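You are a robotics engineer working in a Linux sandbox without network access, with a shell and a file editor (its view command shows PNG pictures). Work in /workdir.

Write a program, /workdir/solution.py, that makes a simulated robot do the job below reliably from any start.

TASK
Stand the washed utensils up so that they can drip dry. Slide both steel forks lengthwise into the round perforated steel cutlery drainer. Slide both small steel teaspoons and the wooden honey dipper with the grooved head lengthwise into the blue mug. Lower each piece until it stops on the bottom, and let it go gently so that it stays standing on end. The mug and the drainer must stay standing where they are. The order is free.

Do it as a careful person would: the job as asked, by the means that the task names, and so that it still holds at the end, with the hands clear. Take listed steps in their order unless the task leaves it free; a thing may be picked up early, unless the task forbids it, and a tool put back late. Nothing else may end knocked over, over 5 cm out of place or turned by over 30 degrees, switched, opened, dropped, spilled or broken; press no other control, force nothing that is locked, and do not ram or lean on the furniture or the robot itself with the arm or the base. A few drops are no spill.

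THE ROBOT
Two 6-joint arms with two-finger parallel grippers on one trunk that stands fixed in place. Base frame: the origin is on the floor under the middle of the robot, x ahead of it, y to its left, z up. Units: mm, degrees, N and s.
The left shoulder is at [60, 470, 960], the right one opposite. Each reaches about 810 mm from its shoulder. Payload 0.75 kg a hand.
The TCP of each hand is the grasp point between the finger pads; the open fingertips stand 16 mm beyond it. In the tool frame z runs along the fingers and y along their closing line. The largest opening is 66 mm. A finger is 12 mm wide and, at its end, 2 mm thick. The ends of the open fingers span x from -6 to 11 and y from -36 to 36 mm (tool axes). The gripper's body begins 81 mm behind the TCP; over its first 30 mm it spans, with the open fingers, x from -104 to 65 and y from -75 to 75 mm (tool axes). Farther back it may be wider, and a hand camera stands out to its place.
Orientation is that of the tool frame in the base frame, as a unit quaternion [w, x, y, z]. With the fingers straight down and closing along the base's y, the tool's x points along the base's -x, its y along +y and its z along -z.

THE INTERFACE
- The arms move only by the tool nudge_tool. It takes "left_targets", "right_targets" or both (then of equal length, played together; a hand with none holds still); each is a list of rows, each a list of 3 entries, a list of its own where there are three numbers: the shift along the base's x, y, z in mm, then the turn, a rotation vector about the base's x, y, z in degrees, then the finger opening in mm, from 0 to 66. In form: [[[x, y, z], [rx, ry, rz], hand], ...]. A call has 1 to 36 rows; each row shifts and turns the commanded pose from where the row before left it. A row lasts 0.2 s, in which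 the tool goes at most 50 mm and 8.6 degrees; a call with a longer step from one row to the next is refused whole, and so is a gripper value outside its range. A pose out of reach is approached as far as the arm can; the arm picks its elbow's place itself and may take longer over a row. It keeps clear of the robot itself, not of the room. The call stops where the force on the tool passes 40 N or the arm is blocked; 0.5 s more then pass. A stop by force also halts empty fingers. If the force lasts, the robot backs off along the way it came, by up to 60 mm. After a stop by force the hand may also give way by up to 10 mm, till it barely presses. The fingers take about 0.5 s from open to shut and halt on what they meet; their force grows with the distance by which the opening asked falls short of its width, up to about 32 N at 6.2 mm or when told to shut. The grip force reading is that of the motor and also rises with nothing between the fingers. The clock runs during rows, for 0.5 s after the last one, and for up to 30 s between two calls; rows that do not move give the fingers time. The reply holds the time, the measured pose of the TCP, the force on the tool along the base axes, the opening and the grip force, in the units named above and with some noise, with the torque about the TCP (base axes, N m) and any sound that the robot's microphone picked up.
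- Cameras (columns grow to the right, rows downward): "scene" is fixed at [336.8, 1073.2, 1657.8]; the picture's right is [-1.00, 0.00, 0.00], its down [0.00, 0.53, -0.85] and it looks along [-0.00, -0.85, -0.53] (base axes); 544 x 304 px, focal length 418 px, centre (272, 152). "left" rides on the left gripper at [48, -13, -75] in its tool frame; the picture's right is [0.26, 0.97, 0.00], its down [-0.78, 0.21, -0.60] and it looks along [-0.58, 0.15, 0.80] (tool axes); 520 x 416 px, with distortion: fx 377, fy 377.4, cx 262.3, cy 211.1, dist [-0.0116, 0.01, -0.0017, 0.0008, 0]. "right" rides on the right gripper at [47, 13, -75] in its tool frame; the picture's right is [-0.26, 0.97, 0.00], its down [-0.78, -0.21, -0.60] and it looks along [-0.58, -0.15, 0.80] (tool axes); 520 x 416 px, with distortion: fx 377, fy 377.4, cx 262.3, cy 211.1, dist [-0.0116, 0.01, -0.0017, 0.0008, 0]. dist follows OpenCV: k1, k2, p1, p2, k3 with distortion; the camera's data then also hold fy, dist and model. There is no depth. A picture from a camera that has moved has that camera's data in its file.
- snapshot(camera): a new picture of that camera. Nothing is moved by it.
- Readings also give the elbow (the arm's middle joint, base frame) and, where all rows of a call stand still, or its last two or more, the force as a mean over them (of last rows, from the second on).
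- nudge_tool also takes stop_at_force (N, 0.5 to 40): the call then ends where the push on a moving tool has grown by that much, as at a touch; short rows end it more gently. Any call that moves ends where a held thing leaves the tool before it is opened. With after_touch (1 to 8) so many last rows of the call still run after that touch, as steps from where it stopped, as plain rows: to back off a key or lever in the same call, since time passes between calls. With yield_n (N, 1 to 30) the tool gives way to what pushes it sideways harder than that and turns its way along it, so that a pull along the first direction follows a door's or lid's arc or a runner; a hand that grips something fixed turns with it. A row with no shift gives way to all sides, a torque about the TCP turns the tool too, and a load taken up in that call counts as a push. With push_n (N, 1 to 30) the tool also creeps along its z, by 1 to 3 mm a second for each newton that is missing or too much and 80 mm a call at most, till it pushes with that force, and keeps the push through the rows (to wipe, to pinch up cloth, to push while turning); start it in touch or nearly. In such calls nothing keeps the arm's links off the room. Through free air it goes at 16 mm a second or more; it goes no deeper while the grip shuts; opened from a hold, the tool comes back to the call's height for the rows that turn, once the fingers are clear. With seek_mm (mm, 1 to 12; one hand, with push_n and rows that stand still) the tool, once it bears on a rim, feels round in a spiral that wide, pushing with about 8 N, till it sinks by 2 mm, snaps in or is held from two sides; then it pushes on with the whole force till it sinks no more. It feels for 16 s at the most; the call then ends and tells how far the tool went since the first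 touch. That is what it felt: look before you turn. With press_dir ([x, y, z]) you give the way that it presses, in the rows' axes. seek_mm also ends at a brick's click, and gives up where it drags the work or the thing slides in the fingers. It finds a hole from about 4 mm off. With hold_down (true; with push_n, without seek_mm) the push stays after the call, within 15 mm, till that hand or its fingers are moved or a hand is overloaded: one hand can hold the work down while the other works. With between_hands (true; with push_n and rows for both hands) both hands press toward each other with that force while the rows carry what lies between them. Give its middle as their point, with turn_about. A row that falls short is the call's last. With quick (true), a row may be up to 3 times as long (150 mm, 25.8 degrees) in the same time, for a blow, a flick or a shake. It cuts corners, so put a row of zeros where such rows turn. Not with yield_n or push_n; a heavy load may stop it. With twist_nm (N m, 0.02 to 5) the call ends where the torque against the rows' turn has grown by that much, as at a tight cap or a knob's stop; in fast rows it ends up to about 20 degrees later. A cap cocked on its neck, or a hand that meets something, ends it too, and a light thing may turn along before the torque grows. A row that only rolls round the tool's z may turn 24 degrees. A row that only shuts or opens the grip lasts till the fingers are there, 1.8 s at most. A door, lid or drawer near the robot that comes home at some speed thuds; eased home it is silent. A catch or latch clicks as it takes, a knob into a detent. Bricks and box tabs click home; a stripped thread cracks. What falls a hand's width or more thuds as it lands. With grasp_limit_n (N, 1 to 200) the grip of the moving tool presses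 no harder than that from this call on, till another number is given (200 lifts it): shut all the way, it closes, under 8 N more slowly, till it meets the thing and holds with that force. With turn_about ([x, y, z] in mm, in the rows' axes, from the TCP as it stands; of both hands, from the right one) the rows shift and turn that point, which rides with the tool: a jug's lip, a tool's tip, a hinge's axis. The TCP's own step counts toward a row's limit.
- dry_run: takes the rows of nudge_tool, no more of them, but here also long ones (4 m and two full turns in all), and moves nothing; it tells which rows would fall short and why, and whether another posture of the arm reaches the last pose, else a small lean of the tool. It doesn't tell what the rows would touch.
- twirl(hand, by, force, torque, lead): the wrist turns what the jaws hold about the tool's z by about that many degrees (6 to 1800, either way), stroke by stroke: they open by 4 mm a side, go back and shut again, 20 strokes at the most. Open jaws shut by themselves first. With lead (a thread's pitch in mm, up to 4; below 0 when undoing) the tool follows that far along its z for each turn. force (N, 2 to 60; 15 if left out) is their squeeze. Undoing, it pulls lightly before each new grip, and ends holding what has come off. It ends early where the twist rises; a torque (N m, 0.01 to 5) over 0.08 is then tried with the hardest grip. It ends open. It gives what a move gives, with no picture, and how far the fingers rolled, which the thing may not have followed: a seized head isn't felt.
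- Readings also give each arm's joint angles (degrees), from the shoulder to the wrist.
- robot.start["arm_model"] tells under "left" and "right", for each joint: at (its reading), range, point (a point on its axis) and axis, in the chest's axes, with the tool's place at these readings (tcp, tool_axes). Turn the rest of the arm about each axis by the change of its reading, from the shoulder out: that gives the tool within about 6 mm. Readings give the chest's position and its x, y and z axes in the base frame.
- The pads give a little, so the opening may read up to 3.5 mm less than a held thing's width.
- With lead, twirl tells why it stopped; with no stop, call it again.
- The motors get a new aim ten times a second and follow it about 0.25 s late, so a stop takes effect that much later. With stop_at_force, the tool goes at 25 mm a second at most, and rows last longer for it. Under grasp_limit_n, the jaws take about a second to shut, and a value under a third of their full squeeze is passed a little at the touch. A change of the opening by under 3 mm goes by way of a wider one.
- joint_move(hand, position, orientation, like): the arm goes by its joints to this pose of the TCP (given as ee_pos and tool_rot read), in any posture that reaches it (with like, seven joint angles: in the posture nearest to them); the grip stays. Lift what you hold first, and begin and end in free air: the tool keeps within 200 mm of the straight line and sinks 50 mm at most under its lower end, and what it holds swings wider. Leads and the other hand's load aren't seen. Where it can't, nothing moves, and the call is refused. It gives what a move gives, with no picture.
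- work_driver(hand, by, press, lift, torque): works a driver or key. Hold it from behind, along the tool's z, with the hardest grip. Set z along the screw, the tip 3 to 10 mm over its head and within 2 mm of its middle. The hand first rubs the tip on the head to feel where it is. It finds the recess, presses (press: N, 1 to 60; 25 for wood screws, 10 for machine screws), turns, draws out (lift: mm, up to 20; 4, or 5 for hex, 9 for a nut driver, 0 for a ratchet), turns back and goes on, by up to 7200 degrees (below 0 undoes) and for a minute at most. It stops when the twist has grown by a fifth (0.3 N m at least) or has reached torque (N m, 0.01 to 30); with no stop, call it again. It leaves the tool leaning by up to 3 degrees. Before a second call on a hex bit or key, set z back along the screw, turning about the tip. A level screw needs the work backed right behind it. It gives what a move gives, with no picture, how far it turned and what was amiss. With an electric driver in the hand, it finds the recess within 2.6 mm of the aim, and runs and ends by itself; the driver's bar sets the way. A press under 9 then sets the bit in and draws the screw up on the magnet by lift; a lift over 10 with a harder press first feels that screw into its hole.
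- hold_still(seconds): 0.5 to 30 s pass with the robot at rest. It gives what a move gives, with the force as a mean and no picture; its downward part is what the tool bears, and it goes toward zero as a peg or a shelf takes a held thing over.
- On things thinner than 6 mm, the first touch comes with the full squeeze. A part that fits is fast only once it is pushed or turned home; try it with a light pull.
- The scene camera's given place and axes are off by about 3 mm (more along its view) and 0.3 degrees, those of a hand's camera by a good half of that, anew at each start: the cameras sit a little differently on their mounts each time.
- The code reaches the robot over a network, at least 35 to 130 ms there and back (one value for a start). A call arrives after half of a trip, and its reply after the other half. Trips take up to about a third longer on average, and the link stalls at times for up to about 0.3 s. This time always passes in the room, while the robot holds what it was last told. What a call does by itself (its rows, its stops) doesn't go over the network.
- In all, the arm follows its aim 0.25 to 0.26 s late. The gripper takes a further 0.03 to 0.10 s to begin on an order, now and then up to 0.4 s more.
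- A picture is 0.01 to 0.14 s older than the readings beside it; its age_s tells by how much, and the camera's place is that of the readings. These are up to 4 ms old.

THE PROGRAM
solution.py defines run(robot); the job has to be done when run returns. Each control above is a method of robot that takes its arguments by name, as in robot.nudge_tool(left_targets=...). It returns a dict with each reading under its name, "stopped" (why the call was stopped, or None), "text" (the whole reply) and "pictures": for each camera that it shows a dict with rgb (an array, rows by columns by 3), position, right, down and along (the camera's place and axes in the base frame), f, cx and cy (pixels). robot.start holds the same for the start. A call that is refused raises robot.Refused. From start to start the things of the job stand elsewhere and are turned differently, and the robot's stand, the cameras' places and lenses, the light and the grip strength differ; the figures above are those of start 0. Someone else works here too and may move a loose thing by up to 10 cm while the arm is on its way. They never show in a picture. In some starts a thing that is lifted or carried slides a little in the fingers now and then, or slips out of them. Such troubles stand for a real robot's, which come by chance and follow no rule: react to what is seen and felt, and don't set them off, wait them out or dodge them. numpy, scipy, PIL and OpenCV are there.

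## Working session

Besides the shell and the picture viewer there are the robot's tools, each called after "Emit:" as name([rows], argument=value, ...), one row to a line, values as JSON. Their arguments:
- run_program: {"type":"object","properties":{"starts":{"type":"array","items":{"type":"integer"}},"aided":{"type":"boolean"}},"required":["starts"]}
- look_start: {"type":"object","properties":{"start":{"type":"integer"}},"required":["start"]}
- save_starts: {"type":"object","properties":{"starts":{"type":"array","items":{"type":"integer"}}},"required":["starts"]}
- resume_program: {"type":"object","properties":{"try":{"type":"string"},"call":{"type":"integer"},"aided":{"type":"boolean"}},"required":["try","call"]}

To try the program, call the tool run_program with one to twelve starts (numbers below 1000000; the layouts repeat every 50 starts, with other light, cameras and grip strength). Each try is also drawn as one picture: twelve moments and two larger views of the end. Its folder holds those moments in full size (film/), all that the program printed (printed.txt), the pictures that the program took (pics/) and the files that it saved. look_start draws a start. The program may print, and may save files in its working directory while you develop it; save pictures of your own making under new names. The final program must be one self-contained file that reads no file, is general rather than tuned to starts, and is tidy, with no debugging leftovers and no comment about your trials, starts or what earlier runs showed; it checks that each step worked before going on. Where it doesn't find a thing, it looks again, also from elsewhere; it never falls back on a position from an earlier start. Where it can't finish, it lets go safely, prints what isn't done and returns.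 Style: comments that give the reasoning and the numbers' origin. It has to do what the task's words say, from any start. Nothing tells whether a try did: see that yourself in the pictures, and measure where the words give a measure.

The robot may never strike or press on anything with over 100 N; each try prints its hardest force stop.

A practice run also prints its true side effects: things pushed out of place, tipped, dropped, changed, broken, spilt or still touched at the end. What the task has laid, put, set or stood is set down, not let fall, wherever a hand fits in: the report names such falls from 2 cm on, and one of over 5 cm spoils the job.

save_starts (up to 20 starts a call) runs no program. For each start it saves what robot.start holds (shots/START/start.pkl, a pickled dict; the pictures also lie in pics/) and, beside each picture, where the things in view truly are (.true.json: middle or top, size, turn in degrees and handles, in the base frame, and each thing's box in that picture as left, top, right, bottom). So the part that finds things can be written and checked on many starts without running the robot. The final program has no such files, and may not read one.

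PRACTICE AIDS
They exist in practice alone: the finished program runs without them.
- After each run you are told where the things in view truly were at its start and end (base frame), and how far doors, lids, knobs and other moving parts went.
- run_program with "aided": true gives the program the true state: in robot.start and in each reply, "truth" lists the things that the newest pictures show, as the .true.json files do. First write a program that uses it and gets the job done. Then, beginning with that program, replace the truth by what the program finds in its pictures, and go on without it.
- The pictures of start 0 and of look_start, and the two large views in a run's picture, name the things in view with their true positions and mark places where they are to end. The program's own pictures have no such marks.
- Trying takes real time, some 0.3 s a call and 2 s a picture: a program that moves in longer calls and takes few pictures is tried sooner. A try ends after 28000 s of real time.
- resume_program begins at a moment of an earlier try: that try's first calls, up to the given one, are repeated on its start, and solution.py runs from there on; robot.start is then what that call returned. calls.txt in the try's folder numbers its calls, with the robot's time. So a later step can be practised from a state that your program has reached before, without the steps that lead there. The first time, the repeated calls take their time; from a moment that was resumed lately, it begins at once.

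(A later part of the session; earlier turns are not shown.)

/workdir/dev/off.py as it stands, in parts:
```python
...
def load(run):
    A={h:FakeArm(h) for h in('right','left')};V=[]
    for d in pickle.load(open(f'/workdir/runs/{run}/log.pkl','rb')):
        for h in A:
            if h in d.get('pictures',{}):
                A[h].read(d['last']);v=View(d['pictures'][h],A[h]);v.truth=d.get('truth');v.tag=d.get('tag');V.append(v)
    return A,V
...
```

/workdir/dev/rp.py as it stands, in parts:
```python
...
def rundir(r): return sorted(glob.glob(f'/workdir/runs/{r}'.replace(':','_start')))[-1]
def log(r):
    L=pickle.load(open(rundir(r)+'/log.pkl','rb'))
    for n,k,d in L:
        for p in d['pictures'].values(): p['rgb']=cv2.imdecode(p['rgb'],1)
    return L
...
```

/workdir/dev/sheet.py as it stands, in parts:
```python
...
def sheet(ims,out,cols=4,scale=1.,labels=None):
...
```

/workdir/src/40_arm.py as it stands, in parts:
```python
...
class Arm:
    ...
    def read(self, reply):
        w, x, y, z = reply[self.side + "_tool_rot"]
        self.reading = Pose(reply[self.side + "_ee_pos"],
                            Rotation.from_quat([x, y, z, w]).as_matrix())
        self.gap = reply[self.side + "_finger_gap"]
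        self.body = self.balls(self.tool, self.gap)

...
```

```bash
cd /workdir; cat src/60_job.py; cat dev/hook.py dev/n.sh dev/q3.py dev/ev.py dev/rp.py
```

```text
# ---------------------------------------------------------------- the job

# A sweep of each camera over its half of the worktop, 200 mm or more above it and short of the
# rack. The wrist turns widely so that all joint offsets show. Rows: x, y, z, heading, tilt, roll.
SURVEY = {
    "right": [(290, -250, 1130, 0, -12, 0), (300, -310, 1120, 50, -8, 0),
              (330, -330, 1100, 90, -12, 0), (350, -260, 1150, -45, -15, 0),
              (370, -250, 1180, -90, -25, 8), (480, -320, 1180, -120, -40, 5),
              (520, -290, 1230, -130, -55, 5), (410, -240, 1210, -115, -60, 10),
              (320, -110, 1200, -105, -50, 15)],
    "left": [(270, 230, 1130, 0, -12, 0), (270, 260, 1120, -50, -10, 0),
             (300, 280, 1100, -90, -15, 0), (290, 220, 1150, 45, -15, 0),
             (300, 220, 1180, 90, -25, -18), (300, 150, 1180, 105, -40, -18),
             (300, 50, 1200, 105, -50, -15), (300, 60, 1220, 100, -45, -35),
             (300, 0, 1220, 100, -60, -20)]}
PARKED = {"right": (300, -400, 1170, -100, -30, 0), "left": (300, 350, 1170, 100, -30, 0)}
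# A sweep that has to be repeated is shifted, up or back, for other glints and hidden spots.
SWEEP_SHIFTS = ((0, 0, 0), (-30, -40, 20), (-30, 40, 30))


def listed(row):
    return Pose(row[:3], hand_axes(*row[3:]))


class Job:
    ATTEMPTS = 14  # five pieces, and nine more tries for those that were moved or slipped
    SEEN = 0.2  # score from which a piece counts as seen standing; clutter stays under it

    def __init__(self, robot):
        self.right, self.left = self.arms = [Arm(robot, "right"), Arm(robot, "left")]
        self.drainer = Vessel("drainer", 57, 135, 132, ["fork", "fork"])
        self.mug = Vessel("mug", 38, 95, 90, ["teaspoon", "teaspoon", "honey dipper"])
        self.vessels = [self.drainer, self.mug]
        self.room = None
        self.lying = []  # what looked like a piece when the worktop was last searched
        self.tried = []  # each arm that went for a piece, with the piece as it lay
        self.unwatched = set()  # vessels at which the other hand's camera has failed once

    # -- getting about

    def other(self, arm):
        return self.left if arm is self.right else self.right

    def travel(self, arm, goal):
        arm.follow(self.room.route(arm, goal))

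    def park(self, arm):
        parked = listed(PARKED[arm.side])
        if np.linalg.norm(arm.tool.at - parked.at) > 40:
            self.travel(arm, parked)

    # -- looking

    def sweep(self, arm, shift):
        views = []
        arm.opening = arm.WIDE
        for row in SURVEY[arm.side]:
            pose = listed(row).shifted(shift)
            if self.room is None:
                path = arm.line(arm.tool, pose)
            else:
                path = self.room.clearance(arm, pose, arm.WIDE) > 10 and self.room.route(arm, pose)
            if path:
                arm.follow(path)
                views.append(arm.look())
        return views

    def survey(self):
        """Calibrates both arms, and finds the vessels, the rack and the pieces."""
        views = []
        self.left.move(Pose([250, 350, 1150], hand_axes(0)))  # out of the right hand's way
        for shift in SWEEP_SHIFTS:
            for arm in self.arms:
                views += self.sweep(arm, shift)
                arm.move(listed(PARKED[arm.side]))
                arm.wood = wood_warmth([view for view in views if view.arm is arm])
            agreeing = Calibration(self.arms, views).solve()
            note("calibration", agreeing, self.right.errors, self.left.errors)
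            # The rack hides the drainer from the left camera.
            rims = (self.drainer.find([view for view in views if view.arm is self.right]),
                    self.mug.find(views))
            if agreeing > 500 and all(rim is not None for rim in rims):  # of some 3000 patches
                break
        else:
            raise Setback("the worktop, the mug and the drainer were not all made out")
        self.drainer.rim, self.mug.rim = rims
        self.mug.find_handle(views)
        plan = Plan(views, self.vessels)
        self.room, self.lying = Room(self.arms, self.vessels, plan), plan.pieces()
        note("found", [(piece.shape.name, round(piece.score, 2), piece.middle) for piece in self.lying])

    def search(self, shift):
        views = []
        for arm in self.arms:
            self.park(self.other(arm))
            views += self.sweep(arm, shift)
        self.lying = Plan(views, self.vessels).pieces() if views else []
        note("found", [(piece.shape.name, round(piece.score, 2), piece.middle) for piece in self.lying])

    def views_of(self, arm, points, distances, fault, count):
        """Up to so many views of the points, from directions as far apart as is handy."""
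        directions = []
        arm.opening = arm.WIDE

        def fault_or_same(offset):
            return fault(offset) + sum(8 * math.exp(-3 * np.linalg.norm(unit(offset) - direction))
                                       for direction in directions)

        for _ in range(count):
            outlooks = itertools.islice(self.room.outlooks(arm, points, distances, fault_or_same), 8)
            path = next(filter(None, (self.room.route(arm, pose) for pose in outlooks)), None)
            if path:
                arm.follow(path)
                view = arm.look()
                directions.append(unit(view.camera().at - points.mean(axis=0)))
                note("looked", arm.side, view.camera().at - points.mean(axis=0), self.room.hidden(arm, view.camera(), points))
                yield view

    def inspect(self, arm, vessel):
        """Looks into a vessel from three places, for its rim and for how the pieces stand."""
        self.park(self.other(arm))
        points = vessel.rim + np.vstack([vessel.ring[::6], 1.4 * vessel.ring[::6] + 50 * UP])
        views = list(self.views_of(arm, points, 2 * vessel.radius + np.array([90, 130]),
                                   lambda offset: 12 * np.linalg.norm(unit(offset)[:2]), 3))
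        rim = vessel.find(views)
        if rim is None:
            raise Setback(f"the {vessel.name} is not to be seen from above")
        vessel.rim, vessel.seen_by = rim, arm
        vessel.find_contents(views)
        if vessel is self.mug:
            vessel.find_handle(views)
        note("inspected", vessel.name, vessel.rim, vessel.handle, [(piece.shape.name, round(piece.score, 2), piece.middle) for piece in vessel.contents])

    def watch(self, arm, vessel):
        """Measures how the piece hangs and where the rim is under it; tells whether both were seen.

        Shut fingers blind the hand's own camera, so the other hand looks. The piece is moved a
        little between two pictures from each place, which tells it from what is behind it."""
        watcher, start = self.other(arm), arm.tool
        stops = [arm.aim.shifted(10 * UP - 20 * level(bearing(start.axes[:, 2]))), arm.aim]
        points = np.vstack([start.out(arm.held.spine[10::5]), vessel.rim + vessel.ring[::12]])

        def fault(offset):  # a swing shows along the closing line, and the rim from above
            sight = unit(offset)
            return 4 * (1 - abs(sight @ start.axes[:, 1])) + ((sight[2] - 0.4) / 0.2) ** 2

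        views, changes = [], []
        for before, stop in zip(self.views_of(watcher, points, (260, 330, 420), fault, 2), stops):
            motion = start @ arm.tool.inverse()
            arm.move(stop, step=8)
            after = watcher.look()
            views += [before, after]
            changes += [before.against(after, motion),
                        after.against(before, start @ arm.tool.inverse())]
        self.park(watcher)
        rim = vessel.find(views)
        if rim is None:
            return False
        # The arms' frames differ by up to 6 mm. The rim shows by how much, unless it was moved.
        offset = rim - vessel.rim
        if np.linalg.norm(offset[:2]) > 10:
            offset[:2], vessel.rim = 0, rim - offset[2] * UP
            if vessel is self.mug:
                vessel.find_handle(views)
        held, aside = fit_hanging(changes, arm.held, start.shifted(offset))
        note("watched", len(views), offset, aside, held.score, held.spine[-1] - arm.held.spine[-1])
        if held.score > 0.1:  # a piece scores over 0.2
            arm.held, vessel.rim = held, vessel.rim - aside
        return arm.held is held

    # -- handling

    def pick(self, arm, piece, grasp):
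        """Comes down on a lying piece, correcting by two close looks, and grips it."""
        shape = piece.shape
        arm.opening = PICK_OPENING
        self.travel(arm, grasp.shifted(HOVER * UP))
        for height in (22, 11):
            seen = fit_lying([arm.look()], shape, piece.pose.out([shape.length / 2, 0, 0]),
                             bearing(piece.pose.axes[:, 0]), known=True)
            note("refit", seen.score, seen.pose.at - piece.pose.at)
            if seen.score < 0.2:  # a piece scores over 0.3, bare wood about 0.1
                raise Setback(f"the {shape.name} is no longer where it was seen")
            piece, grasp = seen, seen.pose @ piece.pose.inverse() @ grasp
            arm.move(grasp.shifted(height * UP), step=10)
        arm.sink(grasp, 20)
        arm.set_fingers(0)
        held = piece.moved(grasp.inverse())
        width = 2 * shape.section(shape.stations[np.abs(held.spine[:, 0]).argmin()])[0]
        note("gap", arm.gap, width)
        if not arm.SHUT < arm.gap < width + 4:
            raise Setback(f"the fingers shut to {arm.gap:.0f} mm on a handle of {width:.0f} mm")
        arm.held, arm.trail = held, [arm.tool]

    def lay(self, arm, pose):
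        """Sets the held piece down flat, with the hand at that pose, and gives it as it lies."""
        arm.move(pose.shifted(11 * UP), step=6)
        arm.sink(pose, 10)
        piece, arm.held = arm.held.moved(pose), None
        arm.set_fingers(PICK_OPENING)
        arm.move(pose.shifted(HOVER * UP), step=12)
        return piece

    def take(self, arm, piece, vessel):
        """Grips a piece by its handle's end and raises it. If that end is hemmed in, the piece
        is first gripped farther along and laid where there is room."""
        shape = piece.shape
        taken = np.vstack([other.balls()[:, :3] for other in self.lying
                           if other.score > 0.26] + [np.zeros(3)])
        grasp = self.room.grasp(arm, piece, shape.grips, taken, limit=3.0)
        if grasp is None:
            middle = self.room.grasp(arm, piece, shape.length * np.array([0.5, 0.58, 0.4, 0.3]), taken)
            if middle:
                self.pick(arm, piece, middle)
                start, shift = arm.tool, self.room.spot(arm, taken)
                for pose in (start, start.shifted(shift)):
                    arm.move(pose.shifted(30 * UP), step=10)
                piece = self.lay(arm, start.shifted(shift))
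            grasp = self.room.grasp(arm, piece, shape.grips, taken)
        if grasp is None:
            raise Setback(f"there is no room for the {arm.side} hand at the {shape.name}")
        self.pick(arm, piece, grasp)
        ways = []
        for flank in (-1, 1):
            cost = 30 * self.room.stance(arm, vessel, flank)[1]
            path, toll = self.room.raising(arm, flank, taken) if cost < math.inf else (None, 0)
            ways.append((cost + toll, path))
        path = min(ways, key=lambda way: way[0])[1]
        arm.follow(path)
        arm.trail += path

    def poise(self, arm, vessel, swings, blocked):
        """Brings the held piece over the place where it is to stand; gives the hand's pose there."""
        stance, _ = self.room.stance(arm, vessel, arm.model.flank(arm.tool), swings, blocked)
        if stance is None:
            raise Setback(f"there is no room for the {arm.side} hand at the {vessel.name}")
        self.travel(arm, stance.shifted((vessel.depth + ENTRY) * UP))
        return stance

    def lower(self, arm, vessel, stance):
        """Lowers the held piece till it stops, and gives its height over the bottom. The steps are
        shortest where the head passes the rim, since each takes out what the last was off by."""
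        for height in [*vessel.depth + np.array([40, 22, 8, -4, -20]), 45, 25, 12]:
            arm.move(stance.shifted(height * UP), step=6)
            note("down", height, arm.tool.out(arm.held.spine[-1]) - arm.aim.out(arm.held.spine[-1]))
            if height < vessel.depth + 20 and arm.tool.at[2] - arm.aim.at[2] > 7:
                return arm.tool.at[2] - stance.at[2]
        # The bottom is known within 5 mm. A weak pinch gives way before the touch is felt, so the
        # hand goes no more than 8 mm past it.
        return arm.sink(stance, 8)

    def place(self, arm, vessel):
        swings, blocked = False, []
        for _ in range(5):
            self.poise(arm, vessel, swings, blocked)
            held, rim = arm.held, vessel.rim
            if not self.watch(arm, vessel) and vessel not in self.unwatched:
                self.unwatched.add(vessel)  # once it has been inspected again, go by feel
                raise Setback(f"the {held.shape.name} is not to be seen over the {vessel.name}")
            swung = arm.held.pose.axes[:, 0] @ held.pose.axes[:, 0] < math.cos(math.radians(10))
            swings = swings or swung
            if swung or np.linalg.norm(vessel.rim - rim) > 15:
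                continue
            stance = self.poise(arm, vessel, swings, blocked)
            if self.lower(arm, vessel, stance) < 8 + 3 * len(blocked):
                break
            note("BLOCKED")
            blocked.append(stance.out(arm.held.spine[-1]) - vessel.rim)
            arm.move(stance.shifted((vessel.depth + ENTRY) * UP), step=10)
        else:
            raise Setback(f"the {arm.held.shape.name} did not get to the {vessel.name}'s bottom")
        vessel.contents.append(arm.held.moved(arm.tool.shifted(-vessel.rim)))
        arm.held = None
        for opening in (arm.gap + 4, RELEASE_OPENING):  # it settles while the fingers still guide it
            arm.set_fingers(opening)
        arm.move(arm.tool.shifted(-40 * arm.tool.axes[:, 2] + 15 * UP), step=8)

    def withdraw(self, arm):
        """Straight up: out of a vessel, or off a piece on the worktop."""
        rise = COUNTER + 190 - arm.held.moved(arm.tool).spine[-1, 2] if arm.held else 0
        rise = max(rise, COUNTER + FINGERTIP + HOVER - arm.tool.at[2])
        steps = (arm.tool.shifted(height * UP) for height in np.arange(0, max(1, rise), 10))
        arm.follow(list(itertools.takewhile(lambda pose: arm.model.room(pose) > 0, steps)))

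    def recover(self, arm, vessel):
        """Empties the hand safely after a setback, and looks where things now are."""
        vessel.seen_by, lost = None, None
        if arm.held and arm.gap >= arm.SHUT:
            self.withdraw(arm)
            self.travel(arm, arm.trail[-1].shifted(10 * UP))
            arm.follow([pose.shifted(10 * UP) for pose in reversed(arm.trail)])
            self.lay(arm, arm.trail[0])
        else:
            lost, arm.held = arm.held and arm.held.moved(arm.tool.shifted(-vessel.rim)), None
            arm.set_fingers(max(arm.gap, RELEASE_OPENING))
            self.withdraw(arm)
        if lost and np.linalg.norm(lost.spine[-1, :2]) < vessel.radius + 30:  # it may have gone in
            vessel.contents.append(lost)
            self.inspect(arm, vessel)
            self.strike_off(lost.shape.name)
        self.search(SWEEP_SHIFTS[0])

    def let_go(self, arm):
        """The last resort: lowers what is held until it bears on something, and opens."""
        held, arm.held, arm.aim = arm.held, None, arm.tool
        if held and arm.gap >= arm.SHUT:
            arm.sink(arm.tool.shifted((COUNTER - held.moved(arm.tool).lowest()) * UP), 5)
            arm.set_fingers(RELEASE_OPENING)
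            arm.move(arm.tool.shifted(-40 * arm.tool.axes[:, 2] + 15 * UP), step=8)

    # -- keeping count

    def missing(self, least=-math.inf):
        """What is not in its vessel, counting only the pieces with at least that score."""
        return [(name, vessel) for vessel in self.vessels for name in (
            Counter(vessel.wanted) - Counter(piece.shape.name for piece in vessel.contents
                                             if piece.score >= least)).elements()]

    def strike_off(self, name):
        """No longer counts a piece of that name that was not seen standing, if there is one."""
        for vessel in self.vessels:
            unseen = [piece for piece in vessel.contents
                      if piece.shape.name == name and piece.score < self.SEEN]
            if unseen:
                vessel.contents.remove(min(unseen, key=lambda piece: piece.score))

    def choose(self):
        """The next arm, piece and vessel, or None. The forks go first, which makes room round the
        dipper; a place that was tried before waits, and is given up after three tries."""
        choices = []
        for (order, (name, vessel)), piece, arm in itertools.product(
                enumerate(self.missing()), self.lying, self.arms):
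            tries = [by for by, other in self.tried if piece.overlaps(other)]
            reach = np.linalg.norm(piece.middle - arm.model.shoulder)
            # With its fingers down a hand gets about 600 mm out; the left can't pass the rack.
            if (piece.shape.name == name and piece.score > 0.24 and len(tries) < 3 and reach < 620
                    and (arm is self.right or vessel is self.mug)):
                cost = 10 * len(tries) + 0.2 * tries.count(arm) + order - piece.score + reach / 1000
                choices.append((cost, (arm, piece, vessel)))
        return min(choices, key=lambda choice: choice[0], default=(0, None))[1]

    def next_step(self):
        """Like choose, but searches the worktop again if there is nothing to choose from. A piece
        that was not plainly seen standing is searched for too, once, in case it fell out."""
        for shift in SWEEP_SHIFTS:
            if self.choose() or not self.missing(self.SEEN):
                break
            self.search(shift)
            for name in {piece.shape.name for piece in self.lying if piece.score > 0.33}:
                self.strike_off(name)
            if not self.missing():
                break
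        return self.choose()

    def work(self):
        self.survey()
        for arm, piece, vessel in itertools.islice(iter(self.next_step, None), self.ATTEMPTS):
            self.tried.append((arm, piece))
            self.lying.remove(piece)
            note("=====", piece.shape.name, arm.side, piece.middle, piece.score)
            try:
                self.park(self.other(arm))
                if vessel.seen_by is not arm:
                    self.inspect(arm, vessel)
                self.take(arm, piece, vessel)
                self.place(arm, vessel)
                self.inspect(arm, vessel)
            except Setback as setback:
                note("SETBACK", setback, arm.gap)
                print(f"Setback: {setback}.")
                persist(self.recover, arm, vessel)
        for arm in self.arms:
            persist(self.park, arm)


def persist(step, *arguments):
    """Gives a step three tries; the last setback is passed on."""
    for _ in range(2):
        try:
            return step(*arguments)
        except Setback as setback:
            print(f"Setback: {setback}.")
    return step(*arguments)


def run(robot):
    job = Job(robot)
    try:
        job.work()
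    except Setback as setback:
        print(f"Giving up: {setback}.")
        for arm, step in itertools.product(job.arms, (job.let_go, job.park)):
            with contextlib.suppress(Setback):
                persist(step, arm)
    for name, vessel in job.missing():
        print(f"Not done: a {name} is not standing in the {vessel.name}.")
    if not job.missing():
        print("All five pieces were stood up.")


# ---- dev hook
import pickle as _pk, traceback as _tb
np.set_printoptions(precision=1,suppress=True,linewidth=200)
_LOG=[]
_NF=open('notes.txt','w')
def note(*a): print(f'[{len(_LOG)-1}]',*[round(float(x),2) if isinstance(x,(float,np.floating)) else x for x in a],file=_NF,flush=True)
def _slim(d):
    d=dict(d);d['pictures']={k:{**p,'rgb':cv2.imencode('.png',np.ascontiguousarray(p['rgb']))[1]} for k,p in d.get('pictures',{}).items()};return d
class _Rec:
    def __init__(s,r): s._r=r;s.start=r.start;s.Refused=r.Refused;_LOG.append(('start',{},_slim(r.start)))
    def __getattr__(s,n):
        def f(**k):
            d=getattr(s._r,n)(**k);_LOG.append((n,k,_slim(d)));return d
        return f
_run=run
def run(robot):
    try: _run(_Rec(robot))
    finally: _pk.dump(_LOG,open('log.pkl','wb'))
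#!/bin/sh
# n.sh RUN:START [regex to keep]  -> condensed notes
grep -E "${2:-=====|SETBACK|BLOCKED|watched|stance|grasp|spot|gap|calib}" /workdir/runs/$(echo $1 | sed 's/:/_start/')/notes.txt | sed -e 's/  */ /g; s/np.float64//g; s/array//g; s/\[ /[/g; s/ \]/]/g; s/; the commanded.*one//' | cut -c1-${3:-130}
"per-call pose + truth of named things: q3.py RUN from to name"
from rp import *
r=sys.argv[1];L=pickle.load(open(rundir(r)+'/log.pkl','rb'));A,V=rebuild(r);a=A['right'];T=None
for i in range(1,int(sys.argv[3])):
    n,k,d=L[i]
    if n!='snapshot':
        for b in A.values(): b.read(d)
        a=A['left' if 'left_targets' in k else 'right']
    if i<int(sys.argv[2]): continue
    h=min(A.values(),key=lambda b:b.gap);T=h.model.pose(h.model.joints(h.reading)+h.errors[:6])
    U=[t for t in d.get('truth') or [] if 'centre' in t and t['name'] in sys.argv[4:] and np.linalg.norm(T.at-t['centre'])<130]
    print(i,n[:4],k.get('camera',a.side)[0],T.at,'z',(T.axes[:,2]*100).round(),'gap',h.gap,*[(t['name'][:5],[int(x) for x in t['centre']],int(t['yaw']),t['tilt'],T.into(t['centre']).round().tolist()) for t in U],d.get('stopped') or '')
"events seen in the truth of aided runs: things that move, and in-hand changes"
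from rp import *
N=('fork','teaspoon','small spoon','honey dipper','mug','cutlery drainer')
for r in sorted(glob.glob('/workdir/runs/'+sys.argv[1].replace(':','_start')+'*' * (':' not in sys.argv[1]))):
    r=r[14:];A,V=rebuild(r);L=pickle.load(open(rundir(r)+'/log.pkl','rb'));print(r);K={};rel=None
    for i,(n,k,d) in enumerate(L):
        if n!='snapshot':
            for a in A.values(): a.read(d);a.T=a.model.pose(a.model.joints(a.reading)+a.errors[:6])
            t=d['t']
            if d.get('stopped'): print('  ',i,t,d['stopped'][:130])
            if d.get('sound'): print('  ',i,'SOUND',d['sound'])
        H=[a for a in A.values() if a.gap<11.5]
        if not H: rel=None
        U=[u for u in d.get('truth') or [] if 'centre' in u];held=None
        if H:
            C=[(np.linalg.norm(H[0].T.into(u['centre'])-[-65,0,10]),j) for j,u in enumerate(U) if u['name'] in N[:4]]
            if C and min(C)[0]<45: held=U[min(C)[1]]
        for u in U:
            c=np.array(u['centre']);kn=K.setdefault(u['name'],[]);dist=min([np.linalg.norm(c-x) for x in kn]+[999])
            if u is held:
                p=H[0].T.into(c)
                if rel is not None and np.linalg.norm(p-rel[0])>2 and np.linalg.norm(c-H[0].T.at-rel[1])>2 and (np.linalg.norm(H[0].T.axes-rel[2])<.2 or np.linalg.norm(p-rel[0])>14): print('  ',i,t,'in hand',u['name'],rel[0],'->',p,'gap',H[0].gap)
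                rel=p,c-H[0].T.at,H[0].T.axes
            elif dist>3.5:
                if len(kn)>=(2 if u['name']=='fork' else 1) and u['name']!='drinking glass' and (len(sys.argv)>2 or u['name'] not in N[:4] or c[2]<950): print('  ',i,t,'MOVED',u['name'],round(dist),c,u.get('yaw'),u.get('tilt'),'hands',[round(np.linalg.norm(a.reading.at-c)) for a in A.values()])
                kn.append(c)
"logs of dev builds: L=log('010_start0'); arms,views=rebuild(run) gives {index:View} with the run's calibration"
from off import *
import off,re,os
def rundir(r): return sorted(glob.glob(f'/workdir/runs/{r}'.replace(':','_start')))[-1]
def log(r):
    L=pickle.load(open(rundir(r)+'/log.pkl','rb'))
    for n,k,d in L:
        for p in d['pictures'].values(): p['rgb']=cv2.imdecode(p['rgb'],1)
    return L
def rebuild(r):
    L=log(r);A={h:FakeArm(h) for h in('right','left')};V={}
    for i,(n,k,d) in enumerate(L):
        if n=='snapshot':
            if k['camera'] in A: v=V[i]=View(d['pictures'][k['camera']],A[k['camera']]);v.truth=d.get('truth');v.i=i
        else:
            for a in A.values(): a.read(d)
    S=list(V.values())[:sum(map(len,SURVEY.values()))];f=rundir(r)+'/err2.pkl'
    for h in A: A[h].wood=wood_warmth([v for v in S if v.arm is A[h]])
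    if not os.path.exists(f):
        Calibration(list(A.values()),S).solve();pickle.dump({h:A[h].errors for h in A},open(f,'wb'))
    for h,e in pickle.load(open(f,'rb')).items(): A[h].errors=e
    return A,V
def draw(v,im,P,c=(0,255,0),closed=True): cv2.polylines(im,[np.int32(np.clip(v.pixels(P),-9e3,9e3)*8)],closed,c,1,cv2.LINE_AA,3)
def drawp(v,im,p,c=(0,255,0)): draw(v,im,p.shape.outline(p.pose.at[None],p.pose.axes[None],v.camera().at)[0],c)
def bgr(v): return v.rgb[...,::-1].copy()
if __name__=='__main__':
    L=log(sys.argv[1]);I=[]
    for a in sys.argv[4:]:
        a=[int(x) for x in a.split('-')];I+=[i for i in range(a[0],min(len(L),a[-1]+1)) if L[i][0]=='snapshot']
    sheet([list(L[i][2]['pictures'].values())[0]['rgb'][...,::-1] for i in I],'/workdir/v/a.png',int(sys.argv[2]),float(sys.argv[3]),I)
```

```bash
cd /workdir; for s in 6 12 33 47; do echo "== $s"; dev/n.sh 017:$s '=====|SETBACK|grasp|spot|gap|refit|sink' 200; done
```

```text
== 6
[39] ===== fork right [293.5 -335.1 907.2] 0.43
[45] grasp fork 20 0 0 36.81 0.0
[47] refit 0.42 [0.4 -0.4 0.]
[49] refit 0.4 [0.8 -0.1 0.]
[56] sink [10.9 8.2 5.7 3. 0.6 0.1 0.1] [1.1 -0.3 0.1] 4.27
[58] gap 10.8 10.76
[86] sink [12.5 10.3 7. 4.2 3.4 3.1 2.8] [0.2 -2.9 2.8] 5.35
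[96] ===== fork right [359.4 -329.4 905.5] 0.39
[96] grasp fork 20 -5 0 13.02 1.67
[98] refit 0.37 [0.8 -2. 0.]
[100] refit 0.43 [0.5 -0.2 0.]
[107] sink [10.7 8.7 5.8 3.8 1.7 1.6 1.6] [0.8 -1.1 1.6] 5.85
[109] gap 10.8 10.76
[136] sink [12.5 10.1 7.6 4.6 4.4 4.3] [-1.1 -0.2 4.3] 4.24
[146] ===== teaspoon left [360. 185.5 902.4] 0.53
[154] grasp teaspoon 14 -5 -4 14.05 1.73
[157] refit 0.41 [0.3 -0.2 0.]
[159] refit 0.34 [0.2 0.4 0.]
[166] sink [11.1 9.6 6.2 4.1 1.5 0.6 0.7] [1.3 0.2 0.7] 4.59
[168] gap 8.4 8.7
[196] sink [11. 9. 6.4 4.4 2.7 2.6 2.3] [-1.6 0.3 2.3] 6.28
[207] ===== teaspoon left [281. 158.1 908.8] 0.46
[207] grasp teaspoon 14 0 0 47.5 0.0
[210] refit 0.03 [-3.2 1. 0.]
[210] SETBACK the teaspoon is no longer where it was seen 29.7
[250] ===== teaspoon left [335.6 90.6 908.7] 0.41
[257] grasp teaspoon 14 0 -8 11.28 1.49
[260] refit 0.3 [0.9 0.5 0.]
[262] refit 0.28 [1. 0.7 0.]
[269] sink [10.1 8.5 5.9 3.4 0.6 0.6 0.5] [-0.8 1.1 0.5] 5.39
[271] gap 0.0 8.45
[271] SETBACK the fingers shut to 0 mm on a handle of 8 mm 0.0
[311] ===== honey dipper right [422.8 -276.4 908.] 0.47
[318] grasp honey dipper 30 -5 4 14.86 2.45
[320] refit 0.42 [0.8 -0.8 0.]
[322] refit 0.37 [-0.4 0. 0.]
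[329] sink [10.3 8.4 5.7 4. 1.6 1.5 1.6] [0.2 -0.3 1.6] 6.24
[331] gap 7.0 7.4
[360] sink [11.4 8.5 6.4 3.7 2.4 0.5 0.3 0.3] [0.1 0.1 0.3] 6.39
[370] ===== teaspoon left [330.5 90.9 909.] 0.44
[378] grasp teaspoon 14 0 -12 17.93 1.51
[381] refit 0.36 [2.4 -0.1 0.]
[383] refit 0.35 [-0.7 0.5 0.]
[391] sink [13.1 9.7 8.1 5.6 3.1 1.5 1.5 1.5] [-2.1 -0.6 1.5] 5.9
[393] gap 0.0 8.45
[393] SETBACK the fingers shut to 0 mm on a handle of 8 mm 0.0
[433] ===== teaspoon left [330.8 90.9 908.7] 0.44
[440] grasp teaspoon 14 0 -12 17.93 1.51
[443] refit 0.34 [2.1 -0. 0.]
[445] refit 0.38 [-0.2 0.6 0.]
[452] sink [11.1 7.9 5.2 2.6 1.8 1.7 1.7] [-0.9 1.2 1.7] 5.6
[454] gap 0.0 8.45
[454] SETBACK the fingers shut to 0 mm on a handle of 8 mm 0.0
== 12
[39] ===== fork right [350.5 -282.4 906.7] 0.47
[43] grasp fork 20 0 0 28.93 0.0
[45] refit 0.14 [2.4 -0.3 0.]
[45] SETBACK the fork is no longer where it was seen 30.0
[84] ===== fork right [410.2 -283. 907.2] 0.41
[91] grasp fork 20 0 0 41.35 0.0
[93] refit 0.43 [1. -1.6 0.]
[95] refit 0.43 [0.4 0.1 0.]
[103] sink [12.4 9.4 7.5 4.5 2.4 -0.5 -0.9 -0.9] [0.1 -1. -0.9] 4.22
[105] gap 10.6 10.76
[133] sink [11.1 10.8 8.4 6. 2.5 2.1 1.7] [0.4 -2.1 1.7] 5.55
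[143] ===== teaspoon left [416.4 231.6 902.4] 0.48
[150] grasp teaspoon 14 0 -12 12.73 1.66
[152] refit 0.37 [2.1 0.5 0.]
[154] refit 0.42 [0.4 0.5 0.]
[160] sink [9.8 7.2 5.6 3.1 2.8 2.8] [0.8 0.4 2.8] 5.48
[162] gap 0.0 8.7
[162] SETBACK the fingers shut to 0 mm on a handle of 9 mm 0.0
[202] ===== teaspoon left [381.5 103.9 906.6] 0.36
[208] grasp teaspoon 14 0 -4 16.8 0.17
[210] refit 0.34 [1. 0.6 0.]
[212] refit 0.33 [-0.2 -0. 0.]
[219] sink [12.7 8.5 6.9 4.3 1.6 1.5 1.7] [0.3 -0.8 1.7] 4.0
[221] gap 8.1 8.45
[233] SETBACK the left arm was stopped: stopped in row 4 (left hand): the held thing left the tool 0.0
[279] ===== honey dipper right [474. -230.7 910.1] 0.48
[286] grasp honey dipper 22 0 4 12.82 0.22
[288] refit 0.41 [0.9 -0.6 0.]
[290] refit 0.37 [-0.2 -0.5 0.]
[298] sink [9.9 7.5 4.4 1.6 -0.1 -1.8 -1.8 -1.8] [-0.5 -0.2 -1.8] 5.83
[300] gap 6.7 7.4
[330] sink [14.2 11.5 9.7 6.2 3.3 1.5 0.2 0. -0.1] [-1.3 -0. -0.1] 5.71
[340] ===== fork right [352.9 -229.1 907.] 0.45
[340] grasp fork none
[340] grasp fork 97.5 0 0 52.72 0.0
[342] refit 0.3 [0.3 -1.5 0.]
[344] refit 0.3 [0.5 -1.6 0.]
[352] sink [11.3 9. 5.9 3.9 0.4 -0.5 -0.5 -0.5] [-0.3 -1. -0.5] 5.63
[354] gap 6.2 6.49
[354] spot [-30.5 -33.1 0.] 1.12
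[363] sink [11. 9. 6.6 4.5 1. 0. 0.] [-0.3 -1.2 0.] 4.01
[366] grasp fork 20 0 0 23.82 0.0
[368] refit 0.44 [-1.3 0.6 0.4]
[370] refit 0.42 [0.7 -0.3 0.]
[378] sink [11.4 8.1 5.6 3.5 1.1 -0.6 -0.6 -0.6] [0.5 -1. -0.6] 5.52
[380] gap 10.6 10.76
[413] sink [11.2 8.9 6.4 4. 2. 0.4 -1.1 -1.3 -2.9 -3.1 -5. -9.2] [-1.8 -0.9 -9.2] 7.18
[424] ===== teaspoon left [420.5 231.7 901.7] 0.45
[432] grasp teaspoon 14 -5 0 13.0 1.67
[434] refit 0.42 [0.5 0.4 0.]
[436] refit 0.35 [0.2 0. 0.]
[443] sink [11. 7.9 6.4 2.9 0.4 0.2 0.2] [-0.3 0.9 0.2] 4.15
[445] gap 8.4 8.7
[471] sink [15.5 11.7 10.7 9.7 9.5] [-0.7 0.4 9.5] 4.05
[501] sink [12.1 10.3 8.2 5.5 3.9 1.2 1. 0.8] [-1.7 -0.1 0.8] 6.17
== 33
[39] ===== fork right [302.4 -297.4 907.] 0.45
[45] grasp fork 20 0 0 73.18 0.0
[47] refit 0.42 [1.2 -0.3 0.]
[49] refit 0.39 [0.5 0.2 0.]
[57] sink [11.6 9.1 6.7 5.2 2.3 0.1 -0.4 -0.3] [-0.9 -1.9 -0.3] 5.59
[59] gap 10.4 10.76
[87] sink [9.9 8.4 6.4 3.8 2.7 2.1 1.8] [-1.2 -0.8 1.8] 6.91
[97] ===== fork right [354. -275.7 907.3] 0.43
[97] grasp fork 20 0 0 54.36 0.0
[99] refit 0.42 [1.8 -1.2 0.]
[101] refit 0.44 [0.7 0. 0.]
[109] sink [11.5 9. 7.3 4.3 1.5 -0.4 -0.8 -0.8] [1. -0.7 -0.8] 5.21
[111] gap 10.6 10.76
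[137] sink [11.8 11. 8.3 7.6 7.5] [-0.1 -0.3 7.5] 5.68
[147] ===== teaspoon left [354. 236.9 901.7] 0.48
[154] grasp teaspoon 14 -5 0 13.07 1.66
[156] refit 0.41 [0.1 -0.2 0.]
[158] refit 0.38 [0. 0. 0.]
[166] sink [11.3 9.1 6.2 4.8 1. -0.8 -0.8 -0.9] [-0.5 -0. -0.9] 5.31
[168] gap 8.3 8.7
[199] sink [12.8 10.2 7.7 5.3 2.6 -0.2 -2.6 -3.5 -3.4 -3.7] [-1.3 -0.6 -3.7] 6.0
[210] ===== teaspoon left [285.4 148.1 908.2] 0.47
[210] grasp teaspoon 14 0 -12 13.78 1.51
[213] refit 0.38 [0.5 0.4 0.]
[215] refit 0.4 [0.1 -0.2 0.]
[222] sink [11.4 8.1 5.8 3.1 2.1 2.1 2.1] [-0.2 -0.3 2.1] 5.71
[224] gap 0.0 8.45
[224] SETBACK the fingers shut to 0 mm on a handle of 8 mm 0.0
[264] ===== honey dipper right [417.5 -222.6 908.7] 0.5
[271] grasp honey dipper 22 0 4 13.48 0.09
[273] refit 0.45 [1.3 -0.6 0.]
[275] refit 0.34 [-0. -0.4 0.]
[283] sink [11.4 9.5 6.8 3.8 0.6 -0.1 -0.1 -0.2] [0.5 -0.1 -0.2] 5.9
[285] gap 6.7 7.4
[313] sink [11.8 9.7 6.6 4.2 2.6 2.2 2.2] [0.9 -0.1 2.2] 5.47
[323] ===== teaspoon left [286.4 147.9 908.2] 0.45
[330] grasp teaspoon 14 0 0 21.82 0.0
[332] refit 0.38 [0.2 0.8 0.]
[334] refit 0.36 [0. 0.6 0.]
[342] sink [11. 8. 5.9 3.2 1.3 -0.7 -1.7 -1.7] [-0.3 0.5 -1.7] 4.81
[344] gap 8.1 8.45
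[393] sink [10.9 8. 4.9 2.9 -0.1 -0.2 -0.4 -0.4] [-0.5 -1.2 -0.4] 6.21
== 47
[39] ===== fork right [331.5 -284.8 907.] 0.35
[45] grasp fork 20 0 0 74.99 0.0
[47] refit 0.37 [1.3 -2.6 0.]
[49] refit 0.38 [0.6 -0.4 0.]
[57] sink [11.1 9.1 7.1 3.8 1.4 -0.2 -0.3 -0.2] [0.8 -1.7 -0.2] 6.17
[59] gap 10.3 10.76
[87] sink [11.8 9.8 6.6 5.6 3.2 2.8 2.4] [-2.3 0.1 2.4] 5.66
[98] ===== fork right [405.6 -226.7 906.7] 0.4
[98] grasp fork 20 -5 -8 13.28 2.24
[101] refit 0.34 [1.4 -1.2 0.]
[103] refit 0.39 [1.1 -2.1 0.]
[110] sink [10.6 7.6 4.8 3.6 2.2 2.1 2.] [0.8 -2.3 2.] 6.38
[112] gap 0.0 10.76
[112] SETBACK the fingers shut to 0 mm on a handle of 11 mm 0.0
[151] ===== teaspoon left [340.1 249.5 908.7] 0.48
[157] grasp teaspoon 14 0 0 23.5 0.0
[159] refit 0.34 [1. -0.3 0.]
[161] refit 0.37 [0.4 1. 0.]
[170] sink [10.4 8.1 6.4 4.1 1.1 -0.9 -2.4 -2.4 -2.4] [-0.3 1.1 -2.4] 7.26
[172] gap 8.4 8.45
[201] sink [12.3 10. 7.1 3.7 2. 1.7 1.2 1.] [-1.2 -1.6 1.] 6.19
[211] ===== teaspoon left [408.2 287.2 903.5] 0.46
[211] grasp teaspoon 14 -5 0 13.07 1.66
[213] refit 0.39 [1.1 -1.1 0.]
[215] refit 0.34 [0.1 -0.8 0.]
[223] sink [10.4 7.4 4.9 2.8 -0. -2.3 -2.3 -2.3] [1.6 0.5 -2.3] 4.78
[225] gap 8.4 8.7
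[255] sink [12.3 8.9 8.1 5.5 3.5 -0.2 -0.7 -0.8] [-1.8 0.7 -0.8] 4.44
[265] ===== honey dipper right [470. -174.4 909.5] 0.46
[272] grasp honey dipper none
[272] grasp honey dipper 91.64 0 20 14.63 1.72
[274] refit 0.33 [0.3 -1.5 0.]
[276] refit 0.39 [0.5 2. 0.]
[282] sink [10.7 8.7 6.4 4.3 4.3 4.3] [0.6 0.4 4.3] 6.07
[284] gap 6.8 7.4
[284] spot [-102. -63.2 0.] 3.21
[293] sink [10.4 7.9 5.3 2.9 0.4 0.1 0.1] [-0.1 0.1 0.1] 4.67
[296] grasp honey dipper 22 0 0 23.06 0.0
[298] refit 0.35 [3.1 -2. 0.7]
[300] refit 0.31 [-0.3 0.4 0.]
[310] sink [11.7 8.6 5.2 3.6 1.3 -1.7 -3.9 -5.5 -5.6 -5.6] [-1.4 -0.8 -5.6] 5.28
[312] gap 6.8 7.4
[341] sink [11.9 8.8 6.9 5.1 3.3 3.2 3.] [0.4 -2.3 3.] 6.1
[351] ===== fork right [404.2 -227.3 907.3] 0.41
[357] grasp fork none
[357] grasp fork 97.5 0 0 53.03 0.0
[360] refit 0.01 [3.4 2. 0.]
[360] SETBACK the fork is no longer where it was seen 29.6
[399] ===== fork right [431.6 -199.6 906.9] 0.34
[406] grasp fork none
[406] grasp fork 97.5 0 0 21.39 0.0
[408] refit 0.25 [1.5 -0.9 0.]
[410] refit 0.31 [0.6 -2.5 0.]
[418] sink [12.1 9.8 6.8 4.3 1.8 -0.2 -0.3 -0.3] [0.6 -1.9 -0.3] 5.08
[420] gap 6.1 6.15
[420] spot [-79.2 -42.8 0.] 2.25
[429] sink [10.8 8.5 6.2 3.9 1.2 0.3 0.3] [-0.2 -0.6 0.3] 4.57
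[432] grasp fork 20 0 0 24.13 0.0
[434] refit 0.41 [-1.2 1.1 0.2]
[436] refit 0.42 [0.5 0. 0.]
[444] sink [12.2 9.9 6.6 3.9 -0. -0.3 -0.3 -0.3] [0.1 -0.3 -0.3] 4.97
[446] gap 10.6 10.76
[472] sink [12. 9.8 7.4 7. 6.6] [-0.8 -0.8 6.6] 4.6
```

```bash
cd /workdir; cat dev/q4.py; python3 dev/q4.py 017:6 263 273; python3 dev/q4.py 017:6 50 60; python3 dev/q4.py 017:47 104 113; ls runs/017_start6; grep -l "force" runs/012*/calls.txt; grep -n -i "stopped" runs/012*/printed.txt runs/012*/notes.txt 2>/dev/null | cut -c1-220 | head
```

```text
"joint angles per call: q4.py RUN from to"
from rp import *
r=sys.argv[1];L=pickle.load(open(rundir(r)+'/log.pkl','rb'))
for i in range(int(sys.argv[2]),int(sys.argv[3])):
    n,k,d=L[i]
    if n=='snapshot': continue
    h='left' if 'left_targets' in k else 'right';o='right' if h=='left' else 'left'
    print(i,h[0],len(k[h+'_targets']),d['t'],np.int32(d[h+'_ee_pos']),np.int32(np.delete(d[h+'_joint angles'],2)),'F',np.int32(d[h+'_contact_force']),'gap',d[h+'_finger_gap'],'other',np.int32(d[o+'_ee_pos']),(d.get('stopped') or '')[:60],d.get('sound') or '')
263 l 3 524.9 [332  35 928] [ 60  30  70  -7  74 150] F [-2  2  2] gap 29.7 other [ 294 -403 1176]  
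264 l 2 525.9 [332  35 926] [ 60  31  71  -7  74 150] F [0 0 4] gap 29.7 other [ 294 -403 1176]  
265 l 2 526.9 [332  35 923] [ 60  31  71  -7  74 150] F [ 1 -4  7] gap 29.7 other [ 294 -403 1176]  
266 l 2 527.9 [332  35 921] [ 60  31  71  -7  73 150] F [ 0 -3  6] gap 29.7 other [ 294 -403 1176]  
267 l 2 528.9 [332  36 918] [ 60  31  72  -7  73 150] F [ 2 -5  8] gap 29.7 other [ 294 -403 1176]  
268 l 2 529.9 [332  36 918] [ 60  31  72  -7  73 150] F [ 0 -1 10] gap 29.7 other [ 294 -403 1176]  
269 l 2 530.9 [332  36 918] [ 60  31  72  -7  73 150] F [ 3 -6 16] gap 30.0 other [ 294 -403 1176]  
270 l 1 531.7 [332  36 918] [ 60  31  72  -7  73 150] F [-5  8 -1] gap 29.7 other [ 294 -403 1176]  
271 l 3 533.1 [332  37 918] [ 60  31  72  -7  73 150] F [ 1 -1  3] gap 0.0 other [ 294 -403 1176]  
272 l 3 534.5 [332  37 918] [ 60  31  71  -7  73 150] F [-6 11 -1] gap 24.0 other [ 294 -403 1176]  
50 r 3 86.6 [ 281 -263  928] [ 42  -3 120   0  65 128] F [1 0 5] gap 30.0 other [ 300  353 1174]  
51 r 2 87.6 [ 281 -263  925] [ 42  -3 120   0  64 128] F [1 1 6] gap 30.0 other [ 300  353 1174]  
52 r 2 88.6 [ 281 -263  922] [ 42  -2 120   0  64 128] F [2 0 8] gap 30.0 other [ 300  353 1174]  
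53 r 2 89.6 [ 281 -263  920] [ 42  -2 120   0  63 128] F [1 1 7] gap 30.0 other [ 300  353 1174]  
54 r 2 90.5 [ 281 -263  917] [ 42  -2 121   0  63 128] F [1 1 6] gap 30.0 other [ 300  353 1174]  
55 r 2 91.5 [ 281 -263  917] [ 42  -2 121   0  63 128] F [ 2  0 16] gap 30.5 other [ 300  353 1174]  
56 r 2 92.5 [ 282 -263  917] [ 42  -2 121   0  63 128] F [ 2  0 22] gap 31.1 other [ 300  353 1174]  
57 r 1 93.3 [ 280 -263  917] [ 42  -2 121   0  63 128] F [-2 -1  0] gap 30.2 other [ 300  354 1174]  
58 r 3 94.7 [ 280 -264  917] [ 42  -2 121   0  63 127] F [-1  0  0] gap 10.8 other [ 300  353 1174]  
59 r 21 103.4 [ 353 -323 1129] [ 10 -39 148 121  32  55] F [12  0  3] gap 10.8 other [ 300  354 1174]  
104 r 3 200.0 [ 409 -158  924] [ 39  27  78   6  78 129] F [3 3 7] gap 30.0 other [ 294  349 1195]  
105 r 2 201.0 [ 409 -157  921] [ 39  27  78   6  77 129] F [4 3 5] gap 30.0 other [ 294  349 1195]  
106 r 2 202.0 [ 409 -158  918] [ 39  27  78   6  77 129] F [0 1 5] gap 30.0 other [ 294  349 1195]  
107 r 2 202.9 [ 409 -158  917] [ 39  27  79   6  76 129] F [5 3 5] gap 30.0 other [ 294  349 1195]  
108 r 2 203.9 [ 409 -158  915] [ 39  27  79   6  76 129] F [ 5  4 10] gap 29.6 other [ 294  349 1195]  
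109 r 2 204.9 [ 409 -158  915] [ 39  27  79   6  76 129] F [ 6  5 14] gap 29.6 other [ 294  349 1195]  
110 r 2 205.8 [ 410 -158  915] [ 39  27  79   6  76 129] F [10  7 18] gap 29.3 other [ 294  349 1195]  
111 r 1 206.6 [ 408 -159  915] [ 39  27  79   6  76 129] F [-7 -6  0] gap 30.0 other [ 294  349 1195]  
112 r 3 208.0 [ 408 -159  917] [ 39  27  79   6  76 129] F [-4 -4  1] gap 0.0 other [ 294  349 1195]  
calls.txt
film
film.png
log.pkl
notes.txt
pics
printed.txt
solution.py
```

```bash
cd /workdir; cat > /tmp/a.py <<'E'
import pickle,glob,numpy as np
for r in sorted(glob.glob('/workdir/runs/01[0-5]_*')):
    try: L=pickle.load(open(r+'/log.pkl','rb'))
    except Exception as e: continue
    for i,(n,k,d) in enumerate(L):
        if d.get('stopped'):
            h='left' if 'left_targets' in k else 'right'
            print(r[14:],i,d['stopped'][:150],k[h+'_targets'][0], len(k[h+'_targets']))
            for j in range(i-3,i+1):
                e=L[j][2]
                if h+'_ee_pos' in e: print('    ',e[h+'_ee_pos'],e[h+'_contact_force'],e[h+'_finger_gap'])
E
python3 /tmp/a.py | cut -c1-260 | head -40
```

```text
010_start0 92 stopped in row 1 (right hand): the force on the tool passed its limit at 40 N (the readings are from after the stop); the commanded pose is now the me [[0, 0, 0], [0, 0, 0], 0.0] 3
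     [392.9, -286.4, 916.9] [4.3, 1.3, 12.5] 29.7
     [393.2, -286.5, 916.8] [5.8, 2.3, 17.6] 29.5
     [393.8, -287.0, 916.9] [5.3, 3.2, 20.2] 30.6
     [393.8, -286.9, 917.0] [-2.1, -1.7, -0.7] 19.8
013_start10 111 stopped in row 8 (right hand): the force on the tool passed its limit at 40 N (the readings are from after the stop); the commanded pose is now the me [[-0.0742174583463111, 0.4465399830649517, -5.222135158222727], [-0.6720002134208812, 0.22188
     [603.2, -200.7, 1197.3] [17.6, 14.7, 8.3] 10.6
     [603.6, -201.3, 1180.0] [18.0, 14.3, 5.6] 10.6
     [602.1, -197.8, 1129.9] [16.2, 12.1, 17.3] 10.6
     [600.6, -200.2, 1126.2] [-2.4, -2.1, -2.3] 10.6
```

View /workdir/runs/017_start6/film.png

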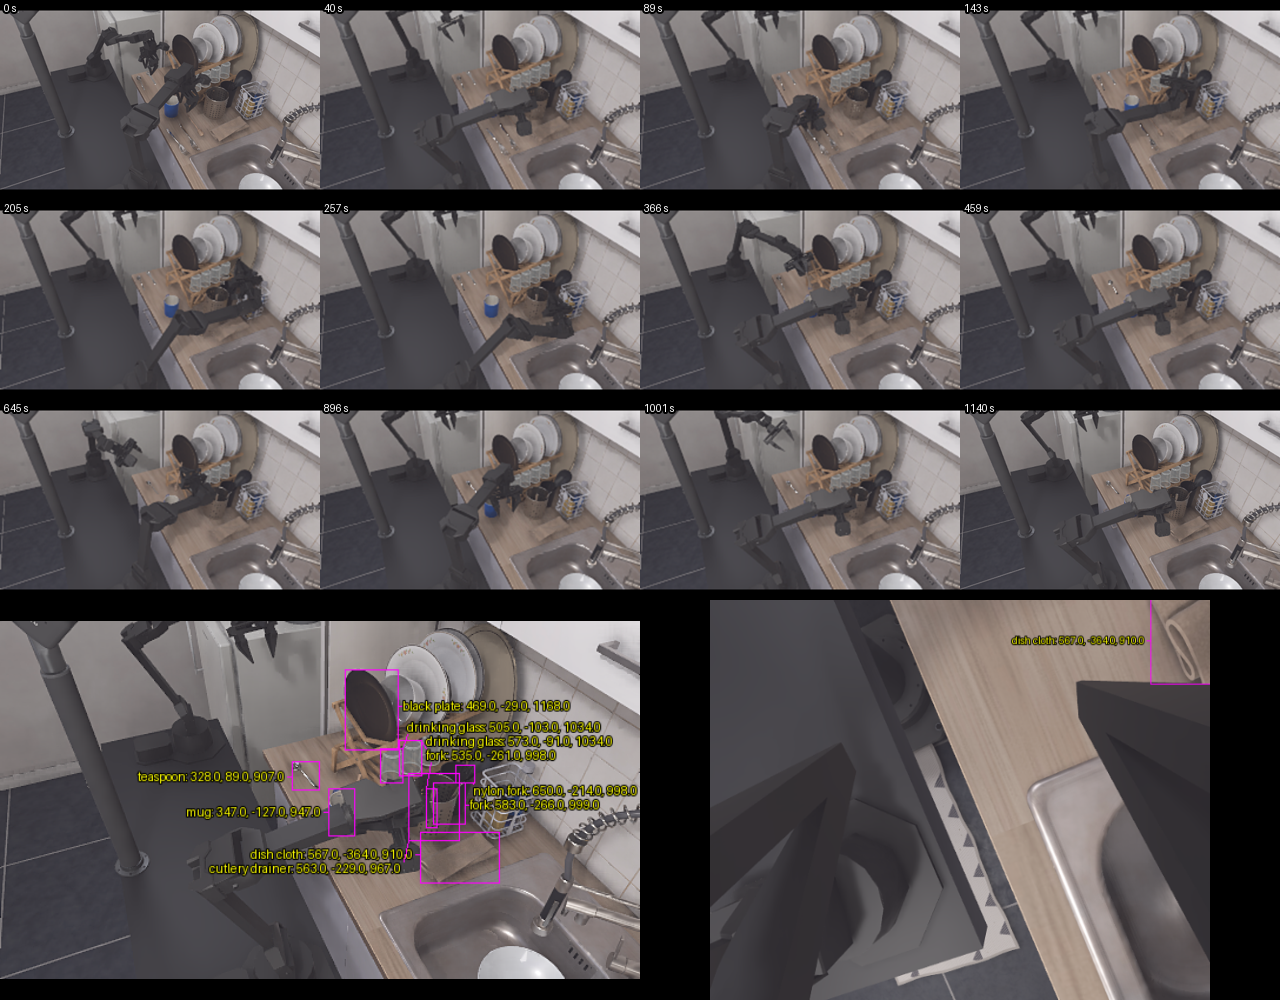

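```bash
cd /workdir
cat > dev/fin.py <<'E'
"last inspection pictures of drainer and mug for runs: fin.py 017:12 017:14 ..."
from rp import *
ims=[];names=[]
R=[r[14:] for a in sys.argv[1:] for r in sorted(glob.glob('/workdir/runs/'+a.replace(':','_start')+'*' * (':' not in a)))]
for r in R:
    L=pickle.load(open(rundir(r)+'/log.pkl','rb'));N=open(rundir(r)+'/notes.txt').read()
    for v in ('drainer','mug'):
        m=re.findall(r'\[(\d+)\] inspected '+v,N)
        if m:
            i=int(m[-1]);I=[j for j in range(i+1) if L[j][0]=='snapshot'][-3:]
            ims.append(cv2.imdecode(list(L[I[1]][2]['pictures'].values())[0]['rgb'],1)[...,::-1]);names.append(r[9:])
sheet(ims,'/workdir/v/a.png',4,0.6,names)
E
cd dev && python3 fin.py 017
```

```text
(no output)
```

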